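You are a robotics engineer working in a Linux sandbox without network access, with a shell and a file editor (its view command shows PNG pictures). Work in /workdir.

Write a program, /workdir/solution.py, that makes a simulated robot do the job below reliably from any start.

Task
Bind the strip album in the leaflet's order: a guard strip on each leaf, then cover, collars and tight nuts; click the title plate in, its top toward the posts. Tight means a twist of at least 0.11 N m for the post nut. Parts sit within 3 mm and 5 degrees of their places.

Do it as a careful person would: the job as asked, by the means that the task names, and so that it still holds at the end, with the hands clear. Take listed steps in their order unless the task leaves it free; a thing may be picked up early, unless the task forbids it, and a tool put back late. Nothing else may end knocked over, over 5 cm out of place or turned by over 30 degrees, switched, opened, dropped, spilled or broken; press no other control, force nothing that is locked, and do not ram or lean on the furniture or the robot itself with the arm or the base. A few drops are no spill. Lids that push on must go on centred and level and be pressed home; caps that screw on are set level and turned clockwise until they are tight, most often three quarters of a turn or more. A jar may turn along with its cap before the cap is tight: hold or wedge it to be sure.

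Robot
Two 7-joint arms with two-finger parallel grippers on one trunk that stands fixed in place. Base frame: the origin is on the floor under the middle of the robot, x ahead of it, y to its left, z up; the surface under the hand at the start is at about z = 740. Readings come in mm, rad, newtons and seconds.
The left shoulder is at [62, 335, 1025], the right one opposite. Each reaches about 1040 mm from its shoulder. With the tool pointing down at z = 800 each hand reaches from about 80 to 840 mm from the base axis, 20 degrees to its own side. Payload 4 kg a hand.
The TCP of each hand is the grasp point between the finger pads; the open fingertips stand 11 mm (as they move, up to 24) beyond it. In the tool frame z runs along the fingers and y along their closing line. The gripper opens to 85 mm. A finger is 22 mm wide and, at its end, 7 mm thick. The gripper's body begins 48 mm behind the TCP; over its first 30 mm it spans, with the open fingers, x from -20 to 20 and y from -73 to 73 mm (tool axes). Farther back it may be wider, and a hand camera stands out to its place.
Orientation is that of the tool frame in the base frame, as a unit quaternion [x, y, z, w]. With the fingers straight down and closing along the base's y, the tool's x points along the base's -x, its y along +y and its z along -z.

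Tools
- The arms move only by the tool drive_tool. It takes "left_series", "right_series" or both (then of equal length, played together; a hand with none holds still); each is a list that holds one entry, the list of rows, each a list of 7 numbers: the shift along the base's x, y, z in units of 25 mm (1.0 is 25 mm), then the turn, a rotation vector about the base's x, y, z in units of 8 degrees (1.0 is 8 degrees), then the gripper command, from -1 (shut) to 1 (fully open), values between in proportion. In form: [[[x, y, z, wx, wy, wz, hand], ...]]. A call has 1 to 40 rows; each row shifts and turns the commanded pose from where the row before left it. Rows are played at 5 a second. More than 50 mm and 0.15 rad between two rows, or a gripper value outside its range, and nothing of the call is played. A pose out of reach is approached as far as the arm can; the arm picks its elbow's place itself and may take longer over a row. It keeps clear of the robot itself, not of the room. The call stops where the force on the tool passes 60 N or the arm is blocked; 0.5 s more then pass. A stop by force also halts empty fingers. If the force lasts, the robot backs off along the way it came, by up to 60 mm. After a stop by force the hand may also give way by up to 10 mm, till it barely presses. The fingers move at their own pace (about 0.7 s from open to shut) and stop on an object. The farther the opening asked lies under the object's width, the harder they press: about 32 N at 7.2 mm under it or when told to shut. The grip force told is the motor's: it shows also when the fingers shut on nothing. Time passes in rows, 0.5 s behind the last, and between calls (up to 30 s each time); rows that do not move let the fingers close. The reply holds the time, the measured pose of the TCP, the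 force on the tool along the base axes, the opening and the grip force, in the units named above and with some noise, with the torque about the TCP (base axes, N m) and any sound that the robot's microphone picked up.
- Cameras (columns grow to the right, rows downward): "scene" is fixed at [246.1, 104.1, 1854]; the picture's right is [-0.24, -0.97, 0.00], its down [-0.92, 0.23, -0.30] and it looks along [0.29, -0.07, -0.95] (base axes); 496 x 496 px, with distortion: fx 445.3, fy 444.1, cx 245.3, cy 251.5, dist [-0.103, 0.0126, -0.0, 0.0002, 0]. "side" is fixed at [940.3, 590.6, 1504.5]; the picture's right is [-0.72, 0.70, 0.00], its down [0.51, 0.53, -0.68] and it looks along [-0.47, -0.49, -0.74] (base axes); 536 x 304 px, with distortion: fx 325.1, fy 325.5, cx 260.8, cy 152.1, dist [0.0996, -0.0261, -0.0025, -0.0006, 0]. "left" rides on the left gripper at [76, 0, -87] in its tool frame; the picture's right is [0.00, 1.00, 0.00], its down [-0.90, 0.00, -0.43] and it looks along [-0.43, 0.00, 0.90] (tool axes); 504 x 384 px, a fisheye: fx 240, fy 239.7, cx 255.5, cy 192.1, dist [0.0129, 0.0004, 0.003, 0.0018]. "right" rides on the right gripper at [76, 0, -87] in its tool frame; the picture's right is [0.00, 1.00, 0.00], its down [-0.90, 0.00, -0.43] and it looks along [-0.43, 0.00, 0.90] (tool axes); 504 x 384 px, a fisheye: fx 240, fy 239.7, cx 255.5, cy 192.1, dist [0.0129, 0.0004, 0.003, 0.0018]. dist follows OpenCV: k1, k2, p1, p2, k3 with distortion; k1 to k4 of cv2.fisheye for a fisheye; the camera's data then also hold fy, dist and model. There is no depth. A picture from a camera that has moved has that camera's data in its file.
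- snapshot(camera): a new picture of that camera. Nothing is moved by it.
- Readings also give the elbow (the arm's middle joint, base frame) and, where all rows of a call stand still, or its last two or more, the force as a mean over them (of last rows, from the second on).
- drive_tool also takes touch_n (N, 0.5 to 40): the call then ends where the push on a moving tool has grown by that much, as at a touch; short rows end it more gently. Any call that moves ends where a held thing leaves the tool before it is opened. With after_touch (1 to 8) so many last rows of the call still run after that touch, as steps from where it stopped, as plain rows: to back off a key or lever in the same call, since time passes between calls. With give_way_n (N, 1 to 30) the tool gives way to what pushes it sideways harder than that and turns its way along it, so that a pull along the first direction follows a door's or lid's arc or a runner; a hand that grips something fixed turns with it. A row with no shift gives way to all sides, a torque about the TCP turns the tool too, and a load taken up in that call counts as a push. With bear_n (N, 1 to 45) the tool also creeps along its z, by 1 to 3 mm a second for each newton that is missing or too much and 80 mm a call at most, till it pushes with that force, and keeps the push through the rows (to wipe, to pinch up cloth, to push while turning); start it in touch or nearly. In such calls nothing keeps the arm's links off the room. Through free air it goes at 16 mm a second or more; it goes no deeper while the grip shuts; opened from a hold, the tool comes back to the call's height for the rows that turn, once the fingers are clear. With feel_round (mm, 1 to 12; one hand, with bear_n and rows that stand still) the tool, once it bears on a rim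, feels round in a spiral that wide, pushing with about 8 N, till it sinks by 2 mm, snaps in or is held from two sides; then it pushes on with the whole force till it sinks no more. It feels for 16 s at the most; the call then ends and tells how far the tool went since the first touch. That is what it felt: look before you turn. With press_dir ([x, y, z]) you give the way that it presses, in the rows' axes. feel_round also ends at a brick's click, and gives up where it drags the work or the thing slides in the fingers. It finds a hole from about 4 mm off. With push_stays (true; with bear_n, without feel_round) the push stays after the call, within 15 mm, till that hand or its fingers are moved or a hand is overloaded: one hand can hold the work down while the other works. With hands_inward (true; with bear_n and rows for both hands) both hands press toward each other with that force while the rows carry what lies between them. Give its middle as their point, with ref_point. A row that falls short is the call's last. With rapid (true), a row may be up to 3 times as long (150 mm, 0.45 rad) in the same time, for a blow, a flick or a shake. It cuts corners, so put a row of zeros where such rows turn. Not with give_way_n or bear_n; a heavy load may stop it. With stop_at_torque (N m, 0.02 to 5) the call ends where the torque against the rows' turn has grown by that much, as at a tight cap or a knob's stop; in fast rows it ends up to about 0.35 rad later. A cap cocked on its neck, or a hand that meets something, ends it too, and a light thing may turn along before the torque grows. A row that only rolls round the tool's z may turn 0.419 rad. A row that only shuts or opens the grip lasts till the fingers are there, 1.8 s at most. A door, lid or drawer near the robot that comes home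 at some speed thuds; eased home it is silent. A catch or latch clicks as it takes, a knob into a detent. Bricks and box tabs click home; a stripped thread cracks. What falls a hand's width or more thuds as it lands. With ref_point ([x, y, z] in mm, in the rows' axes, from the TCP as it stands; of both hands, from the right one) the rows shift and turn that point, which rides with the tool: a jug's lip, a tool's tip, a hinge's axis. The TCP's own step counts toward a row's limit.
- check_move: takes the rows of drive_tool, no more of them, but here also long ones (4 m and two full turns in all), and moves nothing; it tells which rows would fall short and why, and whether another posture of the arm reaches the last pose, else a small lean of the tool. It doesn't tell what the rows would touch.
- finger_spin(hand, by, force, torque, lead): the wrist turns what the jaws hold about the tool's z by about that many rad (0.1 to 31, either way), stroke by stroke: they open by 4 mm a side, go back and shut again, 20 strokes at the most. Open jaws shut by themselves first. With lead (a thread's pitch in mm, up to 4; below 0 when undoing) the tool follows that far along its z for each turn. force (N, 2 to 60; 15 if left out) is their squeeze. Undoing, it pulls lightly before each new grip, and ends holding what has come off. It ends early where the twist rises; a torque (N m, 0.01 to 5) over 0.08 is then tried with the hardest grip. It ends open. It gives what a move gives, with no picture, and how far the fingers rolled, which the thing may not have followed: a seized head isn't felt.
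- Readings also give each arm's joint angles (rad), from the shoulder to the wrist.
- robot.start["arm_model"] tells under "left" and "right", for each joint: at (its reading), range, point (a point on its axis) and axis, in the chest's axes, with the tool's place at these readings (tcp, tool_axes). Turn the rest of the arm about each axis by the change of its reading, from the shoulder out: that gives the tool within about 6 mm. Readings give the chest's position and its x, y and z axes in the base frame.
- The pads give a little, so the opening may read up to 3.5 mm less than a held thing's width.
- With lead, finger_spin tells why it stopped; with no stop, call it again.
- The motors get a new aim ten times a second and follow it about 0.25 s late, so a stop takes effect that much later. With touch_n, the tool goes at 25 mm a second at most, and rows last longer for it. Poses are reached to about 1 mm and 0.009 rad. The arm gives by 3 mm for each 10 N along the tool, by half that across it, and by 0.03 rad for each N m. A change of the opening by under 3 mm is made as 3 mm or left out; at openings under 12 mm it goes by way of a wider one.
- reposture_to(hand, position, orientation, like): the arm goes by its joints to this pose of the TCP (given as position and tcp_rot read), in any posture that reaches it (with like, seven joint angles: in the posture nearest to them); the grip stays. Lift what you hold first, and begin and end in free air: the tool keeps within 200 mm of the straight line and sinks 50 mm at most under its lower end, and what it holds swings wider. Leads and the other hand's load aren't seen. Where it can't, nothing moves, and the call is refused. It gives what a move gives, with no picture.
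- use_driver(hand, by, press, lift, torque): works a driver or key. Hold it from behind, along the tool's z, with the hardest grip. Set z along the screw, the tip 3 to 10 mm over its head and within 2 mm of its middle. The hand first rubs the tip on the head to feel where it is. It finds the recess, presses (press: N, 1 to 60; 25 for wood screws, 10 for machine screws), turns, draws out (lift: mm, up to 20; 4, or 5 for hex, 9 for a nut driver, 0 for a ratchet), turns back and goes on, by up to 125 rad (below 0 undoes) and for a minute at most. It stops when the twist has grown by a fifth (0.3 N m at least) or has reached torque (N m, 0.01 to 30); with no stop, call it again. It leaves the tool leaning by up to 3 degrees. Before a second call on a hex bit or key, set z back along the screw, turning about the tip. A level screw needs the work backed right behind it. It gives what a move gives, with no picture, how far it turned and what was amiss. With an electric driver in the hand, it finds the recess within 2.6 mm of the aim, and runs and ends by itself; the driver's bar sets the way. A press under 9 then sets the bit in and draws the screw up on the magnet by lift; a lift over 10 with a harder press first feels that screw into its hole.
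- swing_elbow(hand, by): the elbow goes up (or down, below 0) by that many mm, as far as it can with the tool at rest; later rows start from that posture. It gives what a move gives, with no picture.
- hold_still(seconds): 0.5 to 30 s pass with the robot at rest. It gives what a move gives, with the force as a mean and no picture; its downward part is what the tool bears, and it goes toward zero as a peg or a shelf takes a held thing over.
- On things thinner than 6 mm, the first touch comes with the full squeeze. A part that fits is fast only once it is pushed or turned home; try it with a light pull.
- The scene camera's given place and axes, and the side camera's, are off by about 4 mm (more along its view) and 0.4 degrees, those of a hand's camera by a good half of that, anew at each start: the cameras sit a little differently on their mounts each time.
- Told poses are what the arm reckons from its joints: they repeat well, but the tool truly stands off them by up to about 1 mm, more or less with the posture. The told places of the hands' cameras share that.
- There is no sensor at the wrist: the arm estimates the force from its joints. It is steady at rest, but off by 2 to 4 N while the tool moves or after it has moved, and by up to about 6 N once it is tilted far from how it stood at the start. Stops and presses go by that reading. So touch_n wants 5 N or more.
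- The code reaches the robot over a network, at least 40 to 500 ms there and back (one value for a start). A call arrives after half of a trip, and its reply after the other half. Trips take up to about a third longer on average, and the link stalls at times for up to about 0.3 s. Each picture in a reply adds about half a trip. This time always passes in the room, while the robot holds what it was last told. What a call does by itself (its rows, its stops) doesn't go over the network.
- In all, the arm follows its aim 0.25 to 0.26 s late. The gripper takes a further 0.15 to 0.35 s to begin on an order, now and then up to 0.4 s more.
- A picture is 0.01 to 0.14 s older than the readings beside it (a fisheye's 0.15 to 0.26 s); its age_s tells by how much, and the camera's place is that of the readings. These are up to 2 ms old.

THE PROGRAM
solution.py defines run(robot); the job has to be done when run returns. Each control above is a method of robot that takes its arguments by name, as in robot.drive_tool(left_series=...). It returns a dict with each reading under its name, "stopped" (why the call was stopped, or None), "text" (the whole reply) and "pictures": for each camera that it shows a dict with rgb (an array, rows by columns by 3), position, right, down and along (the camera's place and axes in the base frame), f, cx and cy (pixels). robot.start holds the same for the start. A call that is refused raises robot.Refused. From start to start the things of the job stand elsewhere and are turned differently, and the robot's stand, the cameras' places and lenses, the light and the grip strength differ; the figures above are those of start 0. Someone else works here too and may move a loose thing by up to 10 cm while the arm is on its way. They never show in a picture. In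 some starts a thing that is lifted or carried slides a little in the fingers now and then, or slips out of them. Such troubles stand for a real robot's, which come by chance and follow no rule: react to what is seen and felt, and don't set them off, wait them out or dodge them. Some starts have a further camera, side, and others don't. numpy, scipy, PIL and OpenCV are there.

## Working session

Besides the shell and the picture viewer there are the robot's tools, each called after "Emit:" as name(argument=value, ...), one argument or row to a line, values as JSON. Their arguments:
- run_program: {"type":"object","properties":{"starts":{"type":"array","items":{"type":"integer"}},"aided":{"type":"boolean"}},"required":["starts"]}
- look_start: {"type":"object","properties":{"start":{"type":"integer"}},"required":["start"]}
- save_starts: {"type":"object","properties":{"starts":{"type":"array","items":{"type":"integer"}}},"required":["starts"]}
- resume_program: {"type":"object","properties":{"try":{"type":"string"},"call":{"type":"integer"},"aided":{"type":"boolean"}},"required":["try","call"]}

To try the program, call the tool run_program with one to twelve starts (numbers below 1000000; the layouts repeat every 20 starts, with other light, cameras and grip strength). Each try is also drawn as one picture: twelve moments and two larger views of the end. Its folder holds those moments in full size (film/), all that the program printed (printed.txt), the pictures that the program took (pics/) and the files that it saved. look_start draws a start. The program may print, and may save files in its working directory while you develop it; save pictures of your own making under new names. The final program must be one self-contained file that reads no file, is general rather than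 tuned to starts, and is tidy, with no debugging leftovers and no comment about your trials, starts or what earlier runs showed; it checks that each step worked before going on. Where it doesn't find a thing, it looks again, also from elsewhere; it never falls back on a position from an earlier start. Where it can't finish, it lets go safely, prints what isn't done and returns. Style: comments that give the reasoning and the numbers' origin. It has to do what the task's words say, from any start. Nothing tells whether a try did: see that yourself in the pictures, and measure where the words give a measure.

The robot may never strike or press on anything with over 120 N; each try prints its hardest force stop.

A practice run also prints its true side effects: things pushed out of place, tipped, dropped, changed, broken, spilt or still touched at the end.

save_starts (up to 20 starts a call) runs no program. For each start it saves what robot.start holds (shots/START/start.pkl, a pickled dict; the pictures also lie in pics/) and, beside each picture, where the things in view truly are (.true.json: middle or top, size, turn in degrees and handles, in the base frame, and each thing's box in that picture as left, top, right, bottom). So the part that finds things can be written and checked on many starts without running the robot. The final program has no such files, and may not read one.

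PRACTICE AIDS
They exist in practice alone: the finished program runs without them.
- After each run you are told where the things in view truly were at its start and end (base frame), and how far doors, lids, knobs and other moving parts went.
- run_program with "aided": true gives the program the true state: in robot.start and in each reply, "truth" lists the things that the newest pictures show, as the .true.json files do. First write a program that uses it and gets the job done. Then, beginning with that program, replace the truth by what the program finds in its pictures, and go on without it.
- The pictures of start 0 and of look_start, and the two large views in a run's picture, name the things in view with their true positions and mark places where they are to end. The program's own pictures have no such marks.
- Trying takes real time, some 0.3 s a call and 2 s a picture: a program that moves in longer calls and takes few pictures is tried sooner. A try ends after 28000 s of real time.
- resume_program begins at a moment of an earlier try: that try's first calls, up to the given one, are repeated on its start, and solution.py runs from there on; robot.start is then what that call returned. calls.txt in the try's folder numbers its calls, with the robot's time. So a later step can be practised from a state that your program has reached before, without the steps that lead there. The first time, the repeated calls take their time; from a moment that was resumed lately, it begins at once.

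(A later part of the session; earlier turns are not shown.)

View /workdir/v/a.png

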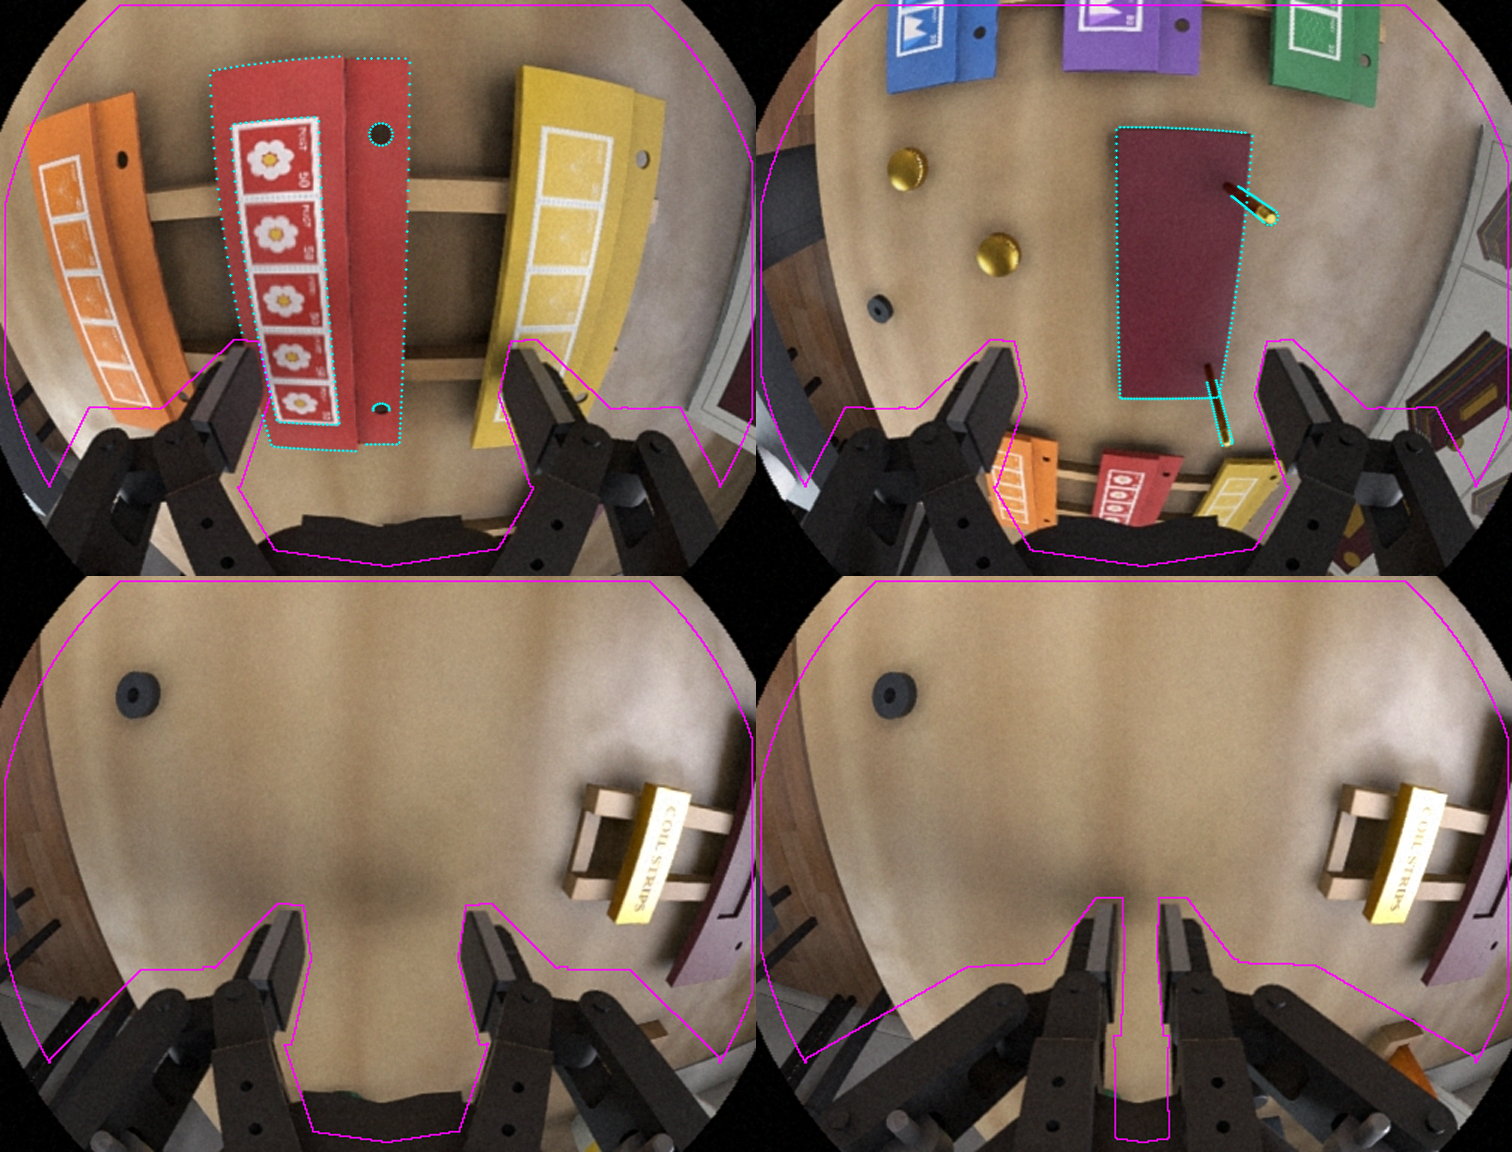

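```bash
cd /workdir && ls -la && ls src runs && cat src/a_geo.py && cat src/b_view.py
```

```text
total 100
drwxr-xr-x  8 agent agent  4096 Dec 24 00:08 .
drwxr-xr-x 22 root  root   4096 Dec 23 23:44 ..
-rw-r--r--  1 agent agent 33523 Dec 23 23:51 all.txt
-rw-r--r--  1 agent agent  1746 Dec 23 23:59 base0.py
-rw-r--r--  1 agent agent   905 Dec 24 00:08 dev.py
-rw-r--r--  1 agent agent  2835 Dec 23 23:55 lib0.py
-rw-r--r--  1 agent agent  6145 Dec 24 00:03 meas.py
-rw-r--r--  1 agent agent   826 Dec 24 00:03 par.pkl
drwxr-xr-x  2 agent agent  4096 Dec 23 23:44 pics
drwxr-xr-x  6 agent agent  4096 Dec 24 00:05 runs
drwxr-xr-x 22 agent agent  4096 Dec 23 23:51 shots
-rw-r--r--  1 agent agent  2576 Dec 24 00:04 solution.py
drwxr-xr-x  2 agent agent  4096 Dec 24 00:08 src
drwxr-xr-x  3 agent agent  4096 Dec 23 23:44 start0
-rw-r--r--  1 agent agent   936 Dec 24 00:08 t1.py
drwxr-xr-x  2 agent agent  4096 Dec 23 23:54 v
runs:
002_start0
003_start13
004_start13
005_start13

src:
a_geo.py
b_view.py
c_edges.py
d_parts.py
"""Binds the strip album: leaves and guard strips, cover, title plate, collars and nuts."""
import itertools

import cv2
import numpy as np
from scipy.optimize import linear_sum_assignment
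from scipy.spatial.transform import Rotation

# Lengths are in mm and angles in degrees. A pose is a 4 x 4 matrix in the base frame.
TABLE = 740.0
RAIL = 10.0
BOARD = (150.0, 60.0, 8.0)
POSTS = ((-50.0, 20.0), (50.0, 20.0))
POST_R, POST_TOP = 2.5, 65.5
HOLE_R = 3.2
UP = np.array([0.0, 0.0, 1.0])


# ---------------------------------------------------------------- poses

def pose(x=0.0, y=0.0, z=0.0, yaw=0.0):
    return twist([x, y, z, 0, 0, yaw])


def twist(six):
    """The pose given by a shift and a rotation vector."""
    out = np.eye(4)
    out[:3, :3] = cv2.Rodrigues(np.radians(np.array(six[3:], float)))[0]
    out[:3, 3] = six[:3]
    return out


def untwist(t):
    return np.r_[t[:3, 3], Rotation.from_matrix(t[:3, :3]).as_rotvec(degrees=True)]


def inv(t):
    return np.linalg.inv(t)


def apply(t, points):
    return np.asarray(points, float) @ t[:3, :3].T + t[:3, 3]


def wrap(angle):
    return (angle + 180.0) % 360.0 - 180.0


def yaw_of(t):
    """Taken from the y axis, which stays level when a part or the tool pitches."""
    return np.degrees(np.arctan2(-t[0, 1], t[1, 1]))


def tilt_of(t):
    return np.degrees(np.arccos(min(1.0, abs(t[2, 2]))))


def at_height(t, z):
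    out = t.copy()
    out[2, 3] = z
    return out


def apart(a, b):
    return np.hypot(*(a[:2, 3] - b[:2, 3]))


DOWN = twist([0, 0, 0, 0, 180, 0])


# ---------------------------------------------------------------- pictures

def reach(gap):
    """How far the fingertips stand beyond the TCP. They swing on 57.5 mm links:
    11 mm when open, 20 at a gap of 56 and 24.5 when nearly shut."""
    return np.sqrt(57.5 ** 2 - (gap / 2 - 5.6) ** 2) - 33.0


class View:
    """A picture with its camera's geometry. For a hand camera also the tool's pose and
    the part of the picture that the gripper fills."""

    def __init__(self, picture, mount=None, fix=np.eye(4), gap=85.0):
        self.rgb = np.asarray(picture["rgb"], np.float32)
        self.focal = np.array([picture["f"], picture.get("fy", picture["f"])])
        self.centre = np.array([picture["cx"], picture["cy"]])
        self.dist = np.r_[np.asarray(picture.get("dist", []), float), np.zeros(5)]
        self.fisheye = picture.get("model") == "fisheye"
        self.told = np.eye(4)
        axes = np.array([picture["right"], picture["down"], picture["along"]], float).T
        self.told[:3, :3] = Rotation.from_matrix(axes).as_matrix()
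        self.told[:3, 3] = picture["position"]
        self.pose = self.told @ fix
        self.blockers = []
        self.clear = np.zeros(self.rgb.shape[:2], np.uint8)
        self.clear[3:-3, 3:-3] = 1
        if mount is not None:
            self.tool = self.told @ inv(mount)
            self._mask_gripper(gap)

    def project(self, points, camera=None):
        c = apply(inv(self.pose if camera is None else camera), points)
        k = self.dist
        if self.fisheye:
            r = np.hypot(c[..., 0], c[..., 1]) + 1e-9
            t = np.arctan2(r, c[..., 2])
            q = t * t
            xy = c[..., :2] * (t * (1 + q * (k[0] + q * (k[1] + q * (k[2] + q * k[3])))) / r)[..., None]
        else:
            a, b = np.moveaxis(np.clip(c[..., :2] / np.maximum(c[..., 2:], 1.0), -1.3, 1.3), -1, 0)
            q = a * a + b * b
            s = 1 + q * (k[0] + q * (k[1] + q * k[4]))
            xy = np.stack([a * s + 2 * k[2] * a * b + k[3] * (q + 2 * a * a),
                           b * s + 2 * k[3] * a * b + k[2] * (q + 2 * b * b)], -1)
        return xy * self.focal + self.centre

    def _mask_gripper(self, gap):
        rows, cols = self.clear.shape
        v, u = np.mgrid[:rows, :cols]
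        self.clear[np.hypot(u - self.centre[0], v - self.centre[1]) > 1.08 * self.focal[0]] = 0
        tip, y = reach(gap), gap / 2
        solids = [[(12, y - .7, tip + 1), (12, y + 8.5, tip + 1), (12, y - .7, tip - 39), (12, y + 20, tip - 39)],
                  [(15, y + 3, tip - 36), (15, y + 39, tip - 41), (15, 76, -56), (15, 60, -80), (15, 12, -80)],
                  [(20, y + 1, tip - 42), (20, y + 16, tip - 42), (20, 6, -80), (20, 22, -80)],
                  [(22, 0, -62), (22, 40, -62), (38, 0, -84), (38, 40, -84)]]
        for solid, side in itertools.product(solids, (1, -1)):
            corners = [(s * a, side * b, c) for a, b, c in solid for s in (1, -1)]
            hull = cv2.convexHull(self.project(apply(self.tool, corners)).round().astype(np.int32))
            cv2.fillConvexPoly(self.clear, hull, 0)

    def sample(self, uv, image=None, how=cv2.INTER_CUBIC):
        uv = uv.astype(np.float32)
        return cv2.remap(self.rgb if image is None else image, uv[..., 0], uv[..., 1], how)

    def sees(self, points, uv=None):
        """Which points are in the picture and not behind the gripper or a known box."""
        uv = self.project(points) if uv is None else uv
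        ok = self.sample(np.atleast_3d(uv.T).T, self.clear, cv2.INTER_NEAREST).reshape(uv.shape[:-1]) > 0
        for where, size in self.blockers:
            ok &= ~behind_box(apply(inv(where), points), apply(inv(where), self.pose[:3, 3]), size, 1.2)
        return ok

    def plan(self, where, half, step):
        """The picture redrawn on the x-y plane of a pose (rows along its y), and where that is valid."""
        nx, ny = (int(round(h / step)) for h in half)
        y, x = np.mgrid[-ny:ny + 1, -nx:nx + 1] * float(step)
        points = apply(where, np.dstack([x, y, 0 * x]))
        uv = self.project(points)
        return np.clip(self.sample(uv), 0, 255), self.sees(points, uv)


def behind_box(points, eye, size, margin):
    """Whether a box that stands centred on z = 0 lies between the points and the eye."""
    high = np.array([size[0] / 2 + margin, size[1] / 2 + margin, size[2]])
    ray = eye - points + 1e-9
    a, b = (high * (-1, -1, 0) - points) / ray, (high - points) / ray
    leaves = np.maximum(a, b).min(-1)
    return (np.minimum(a, b).max(-1) < leaves) & (leaves > 0)


# ---------------------------------------------------------------- edge models
# An edge model is an array of rows: point (3), outward direction (3), shade.
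# Shade is +1 where the outside must be the brighter side, -1 for the darker, 0 for either.

def segment(a, b, outward, shade=0, pitch=3.0):
    a, b = np.array(a, float), np.array(b, float)
    length = np.linalg.norm(b - a)
    count = max(2, int(length / pitch))
    s = np.linspace(1.2, length - 1.2, count)[:, None] / length
    return np.hstack([a + s * (b - a), np.tile([*outward, shade], (count, 1))])


def rectangle(half_x, y0, y1, z, shade=0):
    """Ends are sampled more densely than sides: they alone fix the lengthwise place."""
    return np.vstack([segment((-half_x, y0, z), (half_x, y0, z), (0, -1, 0), shade),
                      segment((-half_x, y1, z), (half_x, y1, z), (0, 1, 0), shade),
                      segment((-half_x, y0, z), (-half_x, y1, z), (-1, 0, 0), shade, 2.0),
                      segment((half_x, y0, z), (half_x, y1, z), (1, 0, 0), shade, 2.0)])


def ring(x, y, z, radius, shade=0, count=16):
    a = np.arange(count) * 2 * np.pi / count
    out = np.c_[np.cos(a), np.sin(a), 0 * a]
    return np.c_[(x, y, z) + radius * out, out, 0 * a + shade]


def facing(edges, eye):
    """How wide a wall 1 mm high below each edge looks from the eye; negative if it faces away."""
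    to_eye = eye - edges[:, :3]
    return (to_eye * edges[:, 3:6]).sum(1) / np.abs(to_eye[:, 2])


def outline(edges, height, eye):
    """A prism's silhouette: the lower edge where the wall faces the eye, else the upper one."""
    out = edges.copy()
    out[facing(edges, eye) > 0, 2] -= height
    return out


def bore(x, y, z, depth, eye, shade=0):
    """A hole's rim, without the side where its wall shows, which blurs into the top face."""
    rim = ring(x, y, z, HOLE_R, shade)
    return rim[-facing(rim, eye) * depth < 0.7]


def flanks(x, y, z0, z1, radius, eye):
    """The two silhouette lines of an upright cylinder."""
    to_eye = np.array([eye[0] - x, eye[1] - y, 0.0])
    far = np.linalg.norm(to_eye)
    if far < 3 * radius:
        return np.zeros((0, 7))
    lean, lines = radius / far, []
    for side in (1, -1):
        out = (lean * to_eye + side * np.sqrt(1 - lean ** 2) * np.cross(UP, to_eye)) / far
        lines.append(segment((x, y, z0) + radius * out, (x, y, z1) + radius * out, out, 0, 1.5))
    return np.vstack(lines)


# ---------------------------------------------------------------- fitting edge models

def image_edges(view, where, model):
    """The visible rows of a model, their pixels and their outward normals in the picture."""
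    edges = model(apply(inv(where), view.pose[:3, 3]))
    points = apply(where, edges[:, :3])
    seen = view.sees(points)
    edges, points = edges[seen], points[seen]
    uv = view.project(points)
    out = view.project(points + 0.05 * edges[:, 3:6] @ where[:3, :3].T) - uv
    along = view.project(points + 0.05 * edges[:, 7:10] @ where[:3, :3].T) - uv
    normal = along[:, ::-1] * (1, -1)
    normal *= (np.sign((normal * out).sum(1)) / (np.linalg.norm(normal, axis=1) + 1e-12))[:, None]
    return edges, uv, normal
```

```bash
cd /workdir && cat src/c_edges.py && cat src/d_parts.py && cat dev.py && cat t1.py
```

```text
# ---------------------------------------------------------------- edge models
# A model maps the camera's place in a part's frame to rows of edge samples. Shade is +1
# where the outside must be the brighter side, -1 for the darker and 0 for either.
POINT, OUT, ALONG, SHADE = slice(0, 3), slice(3, 6), slice(6, 9), 9


def segment(a, b, outward, shade=0, pitch=3.0):
    a, b = np.array(a, float), np.array(b, float)
    length = np.linalg.norm(b - a)
    s = np.linspace(1.2, length - 1.2, max(2, int(length / pitch)))[:, None] / length
    return np.hstack([a + s * (b - a), np.tile([*outward, *(b - a) / length, shade], (len(s), 1))])


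def rectangle(half_x, y0, y1, z, shade=0):
    """Ends are sampled more densely than sides: they alone fix the lengthwise place."""
    return np.vstack([segment((-half_x, y0, z), (half_x, y0, z), (0, -1, 0), shade),
                      segment((-half_x, y1, z), (half_x, y1, z), (0, 1, 0), shade),
                      segment((-half_x, y0, z), (-half_x, y1, z), (-1, 0, 0), shade, 1.8),
                      segment((half_x, y0, z), (half_x, y1, z), (1, 0, 0), shade, 1.8)])


def ring(x, y, z, radius, shade=0, count=16):
    a = (np.arange(count) + 0.5) * 2 * np.pi / count
    out = np.c_[np.cos(a), np.sin(a), 0 * a]
    return np.c_[(x, y, z) + radius * out, out, np.cross(UP, out), 0 * a + shade]


def facing(edges, eye):
    """How wide a wall 1 mm high below each edge looks from the eye; negative if it faces away."""
    to_eye = eye - edges[:, POINT]
    return (to_eye * edges[:, OUT]).sum(1) / np.abs(to_eye[:, 2])


def outline(edges, height, eye):
    """A prism's silhouette: the lower edge where the wall faces the eye, else the upper one."""
    out = edges.copy()
    out[facing(edges, eye) > 0, 2] -= height
    return out


def bore(x, y, z, depth, eye, shade=0):
    """A hole's rim, without the side where its wall shows and blurs into the top face."""
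    rim = ring(x, y, z, HOLE_R, shade, 20)
    return rim[-facing(rim, eye) * depth < 0.9]


def flanks(x, y, z0, z1, radius, eye):
    """The two silhouette lines of an upright cylinder."""
    to_eye = np.array([eye[0] - x, eye[1] - y, 0.0])
    far = np.linalg.norm(to_eye)
    if far < 4 * radius:
        return np.zeros((0, 10))
    lean, lines = radius / far, []
    for side in (1, -1):
        out = (lean * to_eye + side * np.sqrt(1 - lean ** 2) * np.cross(UP, to_eye)) / far
        lines.append(segment((x, y, z0) + radius * out, (x, y, z1) + radius * out, out, 0, 1.8))
    return np.vstack(lines)


# ---------------------------------------------------------------- fitting edge models

class Fit:
    """A fitted pose; support is the share of the visible edge samples that the picture bears out."""

    def __init__(self, where, support, count, fix=None):
        self.pose, self.support, self.count, self.fix = where, support, count, fix


def find_edges(view, camera, where, model, span):
    """Searches span pixels across each visible edge sample. Gives the samples, the pixels
    found, the normals, each edge's polarity, and which searches found anything."""
    edges = model(apply(inv(where), camera[:3, 3]))
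    edges = edges[view.sees(apply(where, edges[:, POINT]))]
    if not len(edges):
        return np.zeros((0, 3)), np.zeros((0, 2)), np.zeros((0, 2)), np.zeros(0), np.zeros(0, bool)
    uv, out, along = (view.project(apply(where, edges[:, POINT] + 0.05 * step), camera)
                      for step in (0, edges[:, OUT], edges[:, ALONG]))
    along = (along - uv) / (np.linalg.norm(along - uv, axis=1)[:, None] + 1e-12)
    normal = along[:, ::-1] * (1, -1)
    normal *= np.sign((normal * (out - uv)).sum(1))[:, None]
    s = np.arange(-span - 1.0, span + 1.01, 0.25)
    line = uv[:, None] + s[:, None] * normal[:, None]
    colour = sum(view.sample(line + k * along[:, None]) for k in (-1.2, 0, 1.2)) / 3
    rise, s = colour[:, 6:] - colour[:, :-6], s[3:-3]
    polarity = np.sign(rise @ (0.2, 0.7, 0.1))
    # Contrast counts relative to the brightness at that place, so shade does not hide an edge.
    strength = np.linalg.norm(rise, axis=2) / np.sqrt(colour.mean((1, 2)) + 20)[:, None]
    a, b, c = strength[:, :-2], strength[:, 1:-1], strength[:, 2:]
    peak = (b >= a) & (b > c) & (b > 0.9) & (polarity[:, 1:-1] * edges[:, SHADE, None] >= 0)
    best = (peak * b / (1 + (s[1:-1] / span) ** 2)).argmax(1)
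    row = np.arange(len(uv))
    a, b, c = a[row, best], b[row, best], c[row, best]
    offset = s[best + 1] + 0.125 * np.clip((a - c) / (a - 2 * b + c - 1e-9), -1, 1)
    return edges[:, POINT], uv + offset[:, None] * normal, normal, polarity[row, best + 1], peak.any(1)


def fit(views, model, guess, sigma, spans=(4, 3, 2, 1.5), mount_sigma=(0,) * 6):
    """Robust least squares of a model's edges on pictures. sigma tells how far the part may be
    from the guess, along and about its own axes; mount_sigma does so for the camera's mount.
    One more unknown takes up bloom: blur shifts every edge toward its dark side."""
    sigma = np.r_[sigma, mount_sigma, 0.4]
    free, x = np.flatnonzero(sigma), np.zeros(13)

    def residuals(x):
        where, fix = guess @ twist(x[:6]), twist(x[6:12])
        return np.concatenate([((view.project(apply(where, p), view.pose @ fix) - uv) * n).sum(1) - x[12] * sign
                               for view, (p, uv, n, sign, _) in zip(views, found)])

    for span in spans:
        found = [find_edges(v, v.pose @ twist(x[6:12]), guess @ twist(x[:6]), model, span) for v in views]
        ok = np.concatenate([f[4] for f in found])
        if ok.sum() < 6:
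            return Fit(guess, 0.0, len(ok))
        r = residuals(x)
        slope = np.array([(residuals(x + 1e-3 * np.eye(13)[i]) - r) * 1e3 for i in free]).T
        for scale in span * np.array([0.7, 0.5, 0.35, 0.3, 0.3]):
            w = 2.0 * ok / (1 + (r / scale) ** 2) ** 2
            step = np.linalg.solve(slope.T @ (slope * w[:, None]) + np.diag(sigma[free] ** -2.0),
                                   -slope.T @ (w * r) - x[free] / sigma[free] ** 2)
            x[free] += step
            r = r + slope @ step
    good = np.split(ok & (np.abs(r) < 0.7), np.cumsum([len(f[4]) for f in found])[:-1])
    support = min(g.sum() / max(len(g), 8) for g in good)
    return Fit(guess @ twist(x[:6]), support, len(ok), twist(x[6:12]))


def edge_field(view, where, half, step):
    """Edge directions on a plane as doubled-angle vectors, whose length levels off at 1 so
    that an outline counts by how complete it is, not by its contrast."""
    image, valid = view.plan(where, half, step)
    image = cv2.GaussianBlur(image, (0, 0), 0.7)
    gx, gy = (cv2.Sobel(image, cv2.CV_32F, i, 1 - i) / 8 for i in (1, 0))
    power = (gx * gx + gy * gy).sum(2) + 0.3 * (cv2.blur(image.mean(2), (7, 7)) + 20)
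    field = np.dstack([(gx * gx - gy * gy).sum(2), 2 * (gx * gy).sum(2)]) / power[..., None]
    field *= cv2.erode(np.uint8(valid), np.ones((3, 3)))[..., None]
    return cv2.GaussianBlur(field, (0, 0), 0.6)


def match(view, model, top, guess, half, turns, step=1.0, most=1):
    """Tries a level part at every place within half of the guess and at every one of the turns.
    Gives up to most (score, pose) pairs, the best first."""
    edges = model(np.array([0.0, 0.0, 1e6]))
    radius = int(np.hypot(edges[:, 0], edges[:, 1]).max() / step) + 2
    half = np.round(np.broadcast_to(half, 2) / step) * step
    field = edge_field(view, guess @ pose(z=top), half + radius * step, step)
    best = turn = None
    for angle in turns:
        cell = (apply(pose(yaw=angle), edges[:, POINT])[:, :2] / step).round().astype(int) + radius
        doubled = 2 * (np.arctan2(edges[:, 4], edges[:, 3]) + np.radians(angle))
        template = np.zeros((2 * radius + 1, 2 * radius + 1, 2), np.float32)
        np.add.at(template, (cell[:, 1], cell[:, 0]), np.c_[np.cos(doubled), np.sin(doubled)] / len(edges))
        score = cv2.matchTemplate(field, template, cv2.TM_CCORR)
        if best is None:
            best, turn = score, np.full(score.shape, float(angle))
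        turn[score > best] = angle
        best = np.maximum(best, score)
    out = []
    for _ in range(most):
        row, col = np.unravel_index(best.argmax(), best.shape)
        out.append((best[row, col], guess @ pose(col * step - half[0], row * step - half[1], 0, turn[row, col])))
        cv2.circle(best, (int(col), int(row)), int(12 / step), -1.0, -1)
    return out


# ---------------------------------------------------------------- the parts
# A part's frame has its origin under its middle, x along it and y toward the posts' side.
# Outlines are drawn 0.2 mm inside the nominal size because the edges are eased.

def leaf_edges(eye):
    body = outline(rectangle(71.8, -27.8, 10.3, 6), 6, eye)
    hinge = outline(rectangle(71.8, 12.5, 27.8, 2), 2, eye)
    return np.vstack([body[body[:, 4] < 0.5], hinge[hinge[:, 4] > -0.5], rectangle(55.3, -22.0, 3.4, 6, -1)]
                     + [bore(x, y, 2, 2, eye) for x, y in POSTS])


def strip_edges(eye):
    return np.vstack([outline(rectangle(71.9, -7.4, 7.4, 4, -1), 0, eye)]
                     + [bore(x, 0, 4, 0, eye, 1) for x, _ in POSTS])


def cover_edges(eye):
    return np.vstack([outline(rectangle(74.8, -28.8, 28.8, 7), 7, eye)]
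                     + [bore(x, y, 7, 7, eye) for x, y in POSTS])


def board_edges(eye):
    return outline(rectangle(74.8, -29.8, 29.8, 7.7, 1), 7.4, eye)


def post_edges(eye, foot):
    """Both posts above a height. The tip is chamfered over its last 1.2 mm."""
    edges = []
    for x, y in POSTS:
        tip = ring(x, y, POST_TOP - 1.2, POST_R, 0, 12)
        slant = facing(tip, eye)
        edges += [flanks(x, y, foot, POST_TOP - 1, POST_R, eye), tip[(slant < 0.02) & (slant > -1)]]
    return np.vstack(edges)
import sys; sys.path.insert(0,'/workdir')
from lib0 import *
import glob as _g
for _f in sorted(_g.glob('/workdir/src/[a-y]_*.py')): exec(compile(open(_f).read(),_f,'exec'))
def qpose(p,q):
    t=np.eye(4); t[:3,:3]=Rotation.from_quat(q).as_matrix(); t[:3,3]=p; return t
def mount_of(s,h):
    d=load(s); return inv(qpose(d[h+'_position'],d[h+'_tcp_rot']))@View(d['pictures'][h]).told
def draw(v,items,k=2,mask=True):
    im=v.rgb.astype(np.uint8).copy()
    if mask: im[cv2.morphologyEx(v.clear,cv2.MORPH_GRADIENT,np.ones((2,2)))>0]=(255,0,255)
    im=up(im,k).copy()
    for model,T in items:
        e=model(apply(inv(T),v.pose[:3,3])); P=apply(T,e[:,:3]); ok=v.sees(P)
        for u in v.project(P[ok]): cv2.circle(im,tuple(((u*k+(k-1)/2)*16).astype(int).tolist()),12,(0,255,255),-1,cv2.LINE_AA,4)
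    return im
def fmt(T): return '[%.2f %.2f %.2f yaw %.2f tilt %.2f]'%(*T[:3,3],yaw_of(T),tilt_of(T))
from dev import *
import time
m=mount_of(13,'right'); print(untwist(m))
V=[View(pic('003',n),m) for n in (2,4,9,22,25,36)]
mod=lambda e: np.vstack([board_edges(e),post_edges(e,20)])
t=time.time()
for v in V:
    s,T=match(v,board_edges,8,pose(595,30,740,-80),15,range(-10,11,2))[0]
    f=fit([v],mod,T,[5,5,5,0,0,5]); print(s,fmt(T),fmt(f.pose),f.support,f.count)
print(time.time()-t)
f=fit(V,mod,pose(588,38,740,-83),[5,5,.5,0,0,5],(6,5,4,3,2,1.5),[2,2,3,.3,.3,.3]); print(fmt(f.pose),f.support,untwist(f.fix).round(2))
for n in (55,59,61):
    v=View(pic('004',n),m,f.fix); s,T=match(v,leaf_edges,6,pose(590,-150,750,-90),15,range(-10,11,2))[0]
    g=fit([v],leaf_edges,T,[5,5,5,2,2,5]); print(s,fmt(T),fmt(g.pose),g.support,g.count)
save(grid([draw(v,[(leaf_edges,g.pose)],1.5),draw(View(pic('003',9),m,f.fix),[(mod,f.pose)],1.5),draw(View(pic('004',102),m,f.fix,57.4),[],1.5),draw(View(pic('004',108),m,f.fix,14.4),[],1.5)],2),'a')
```

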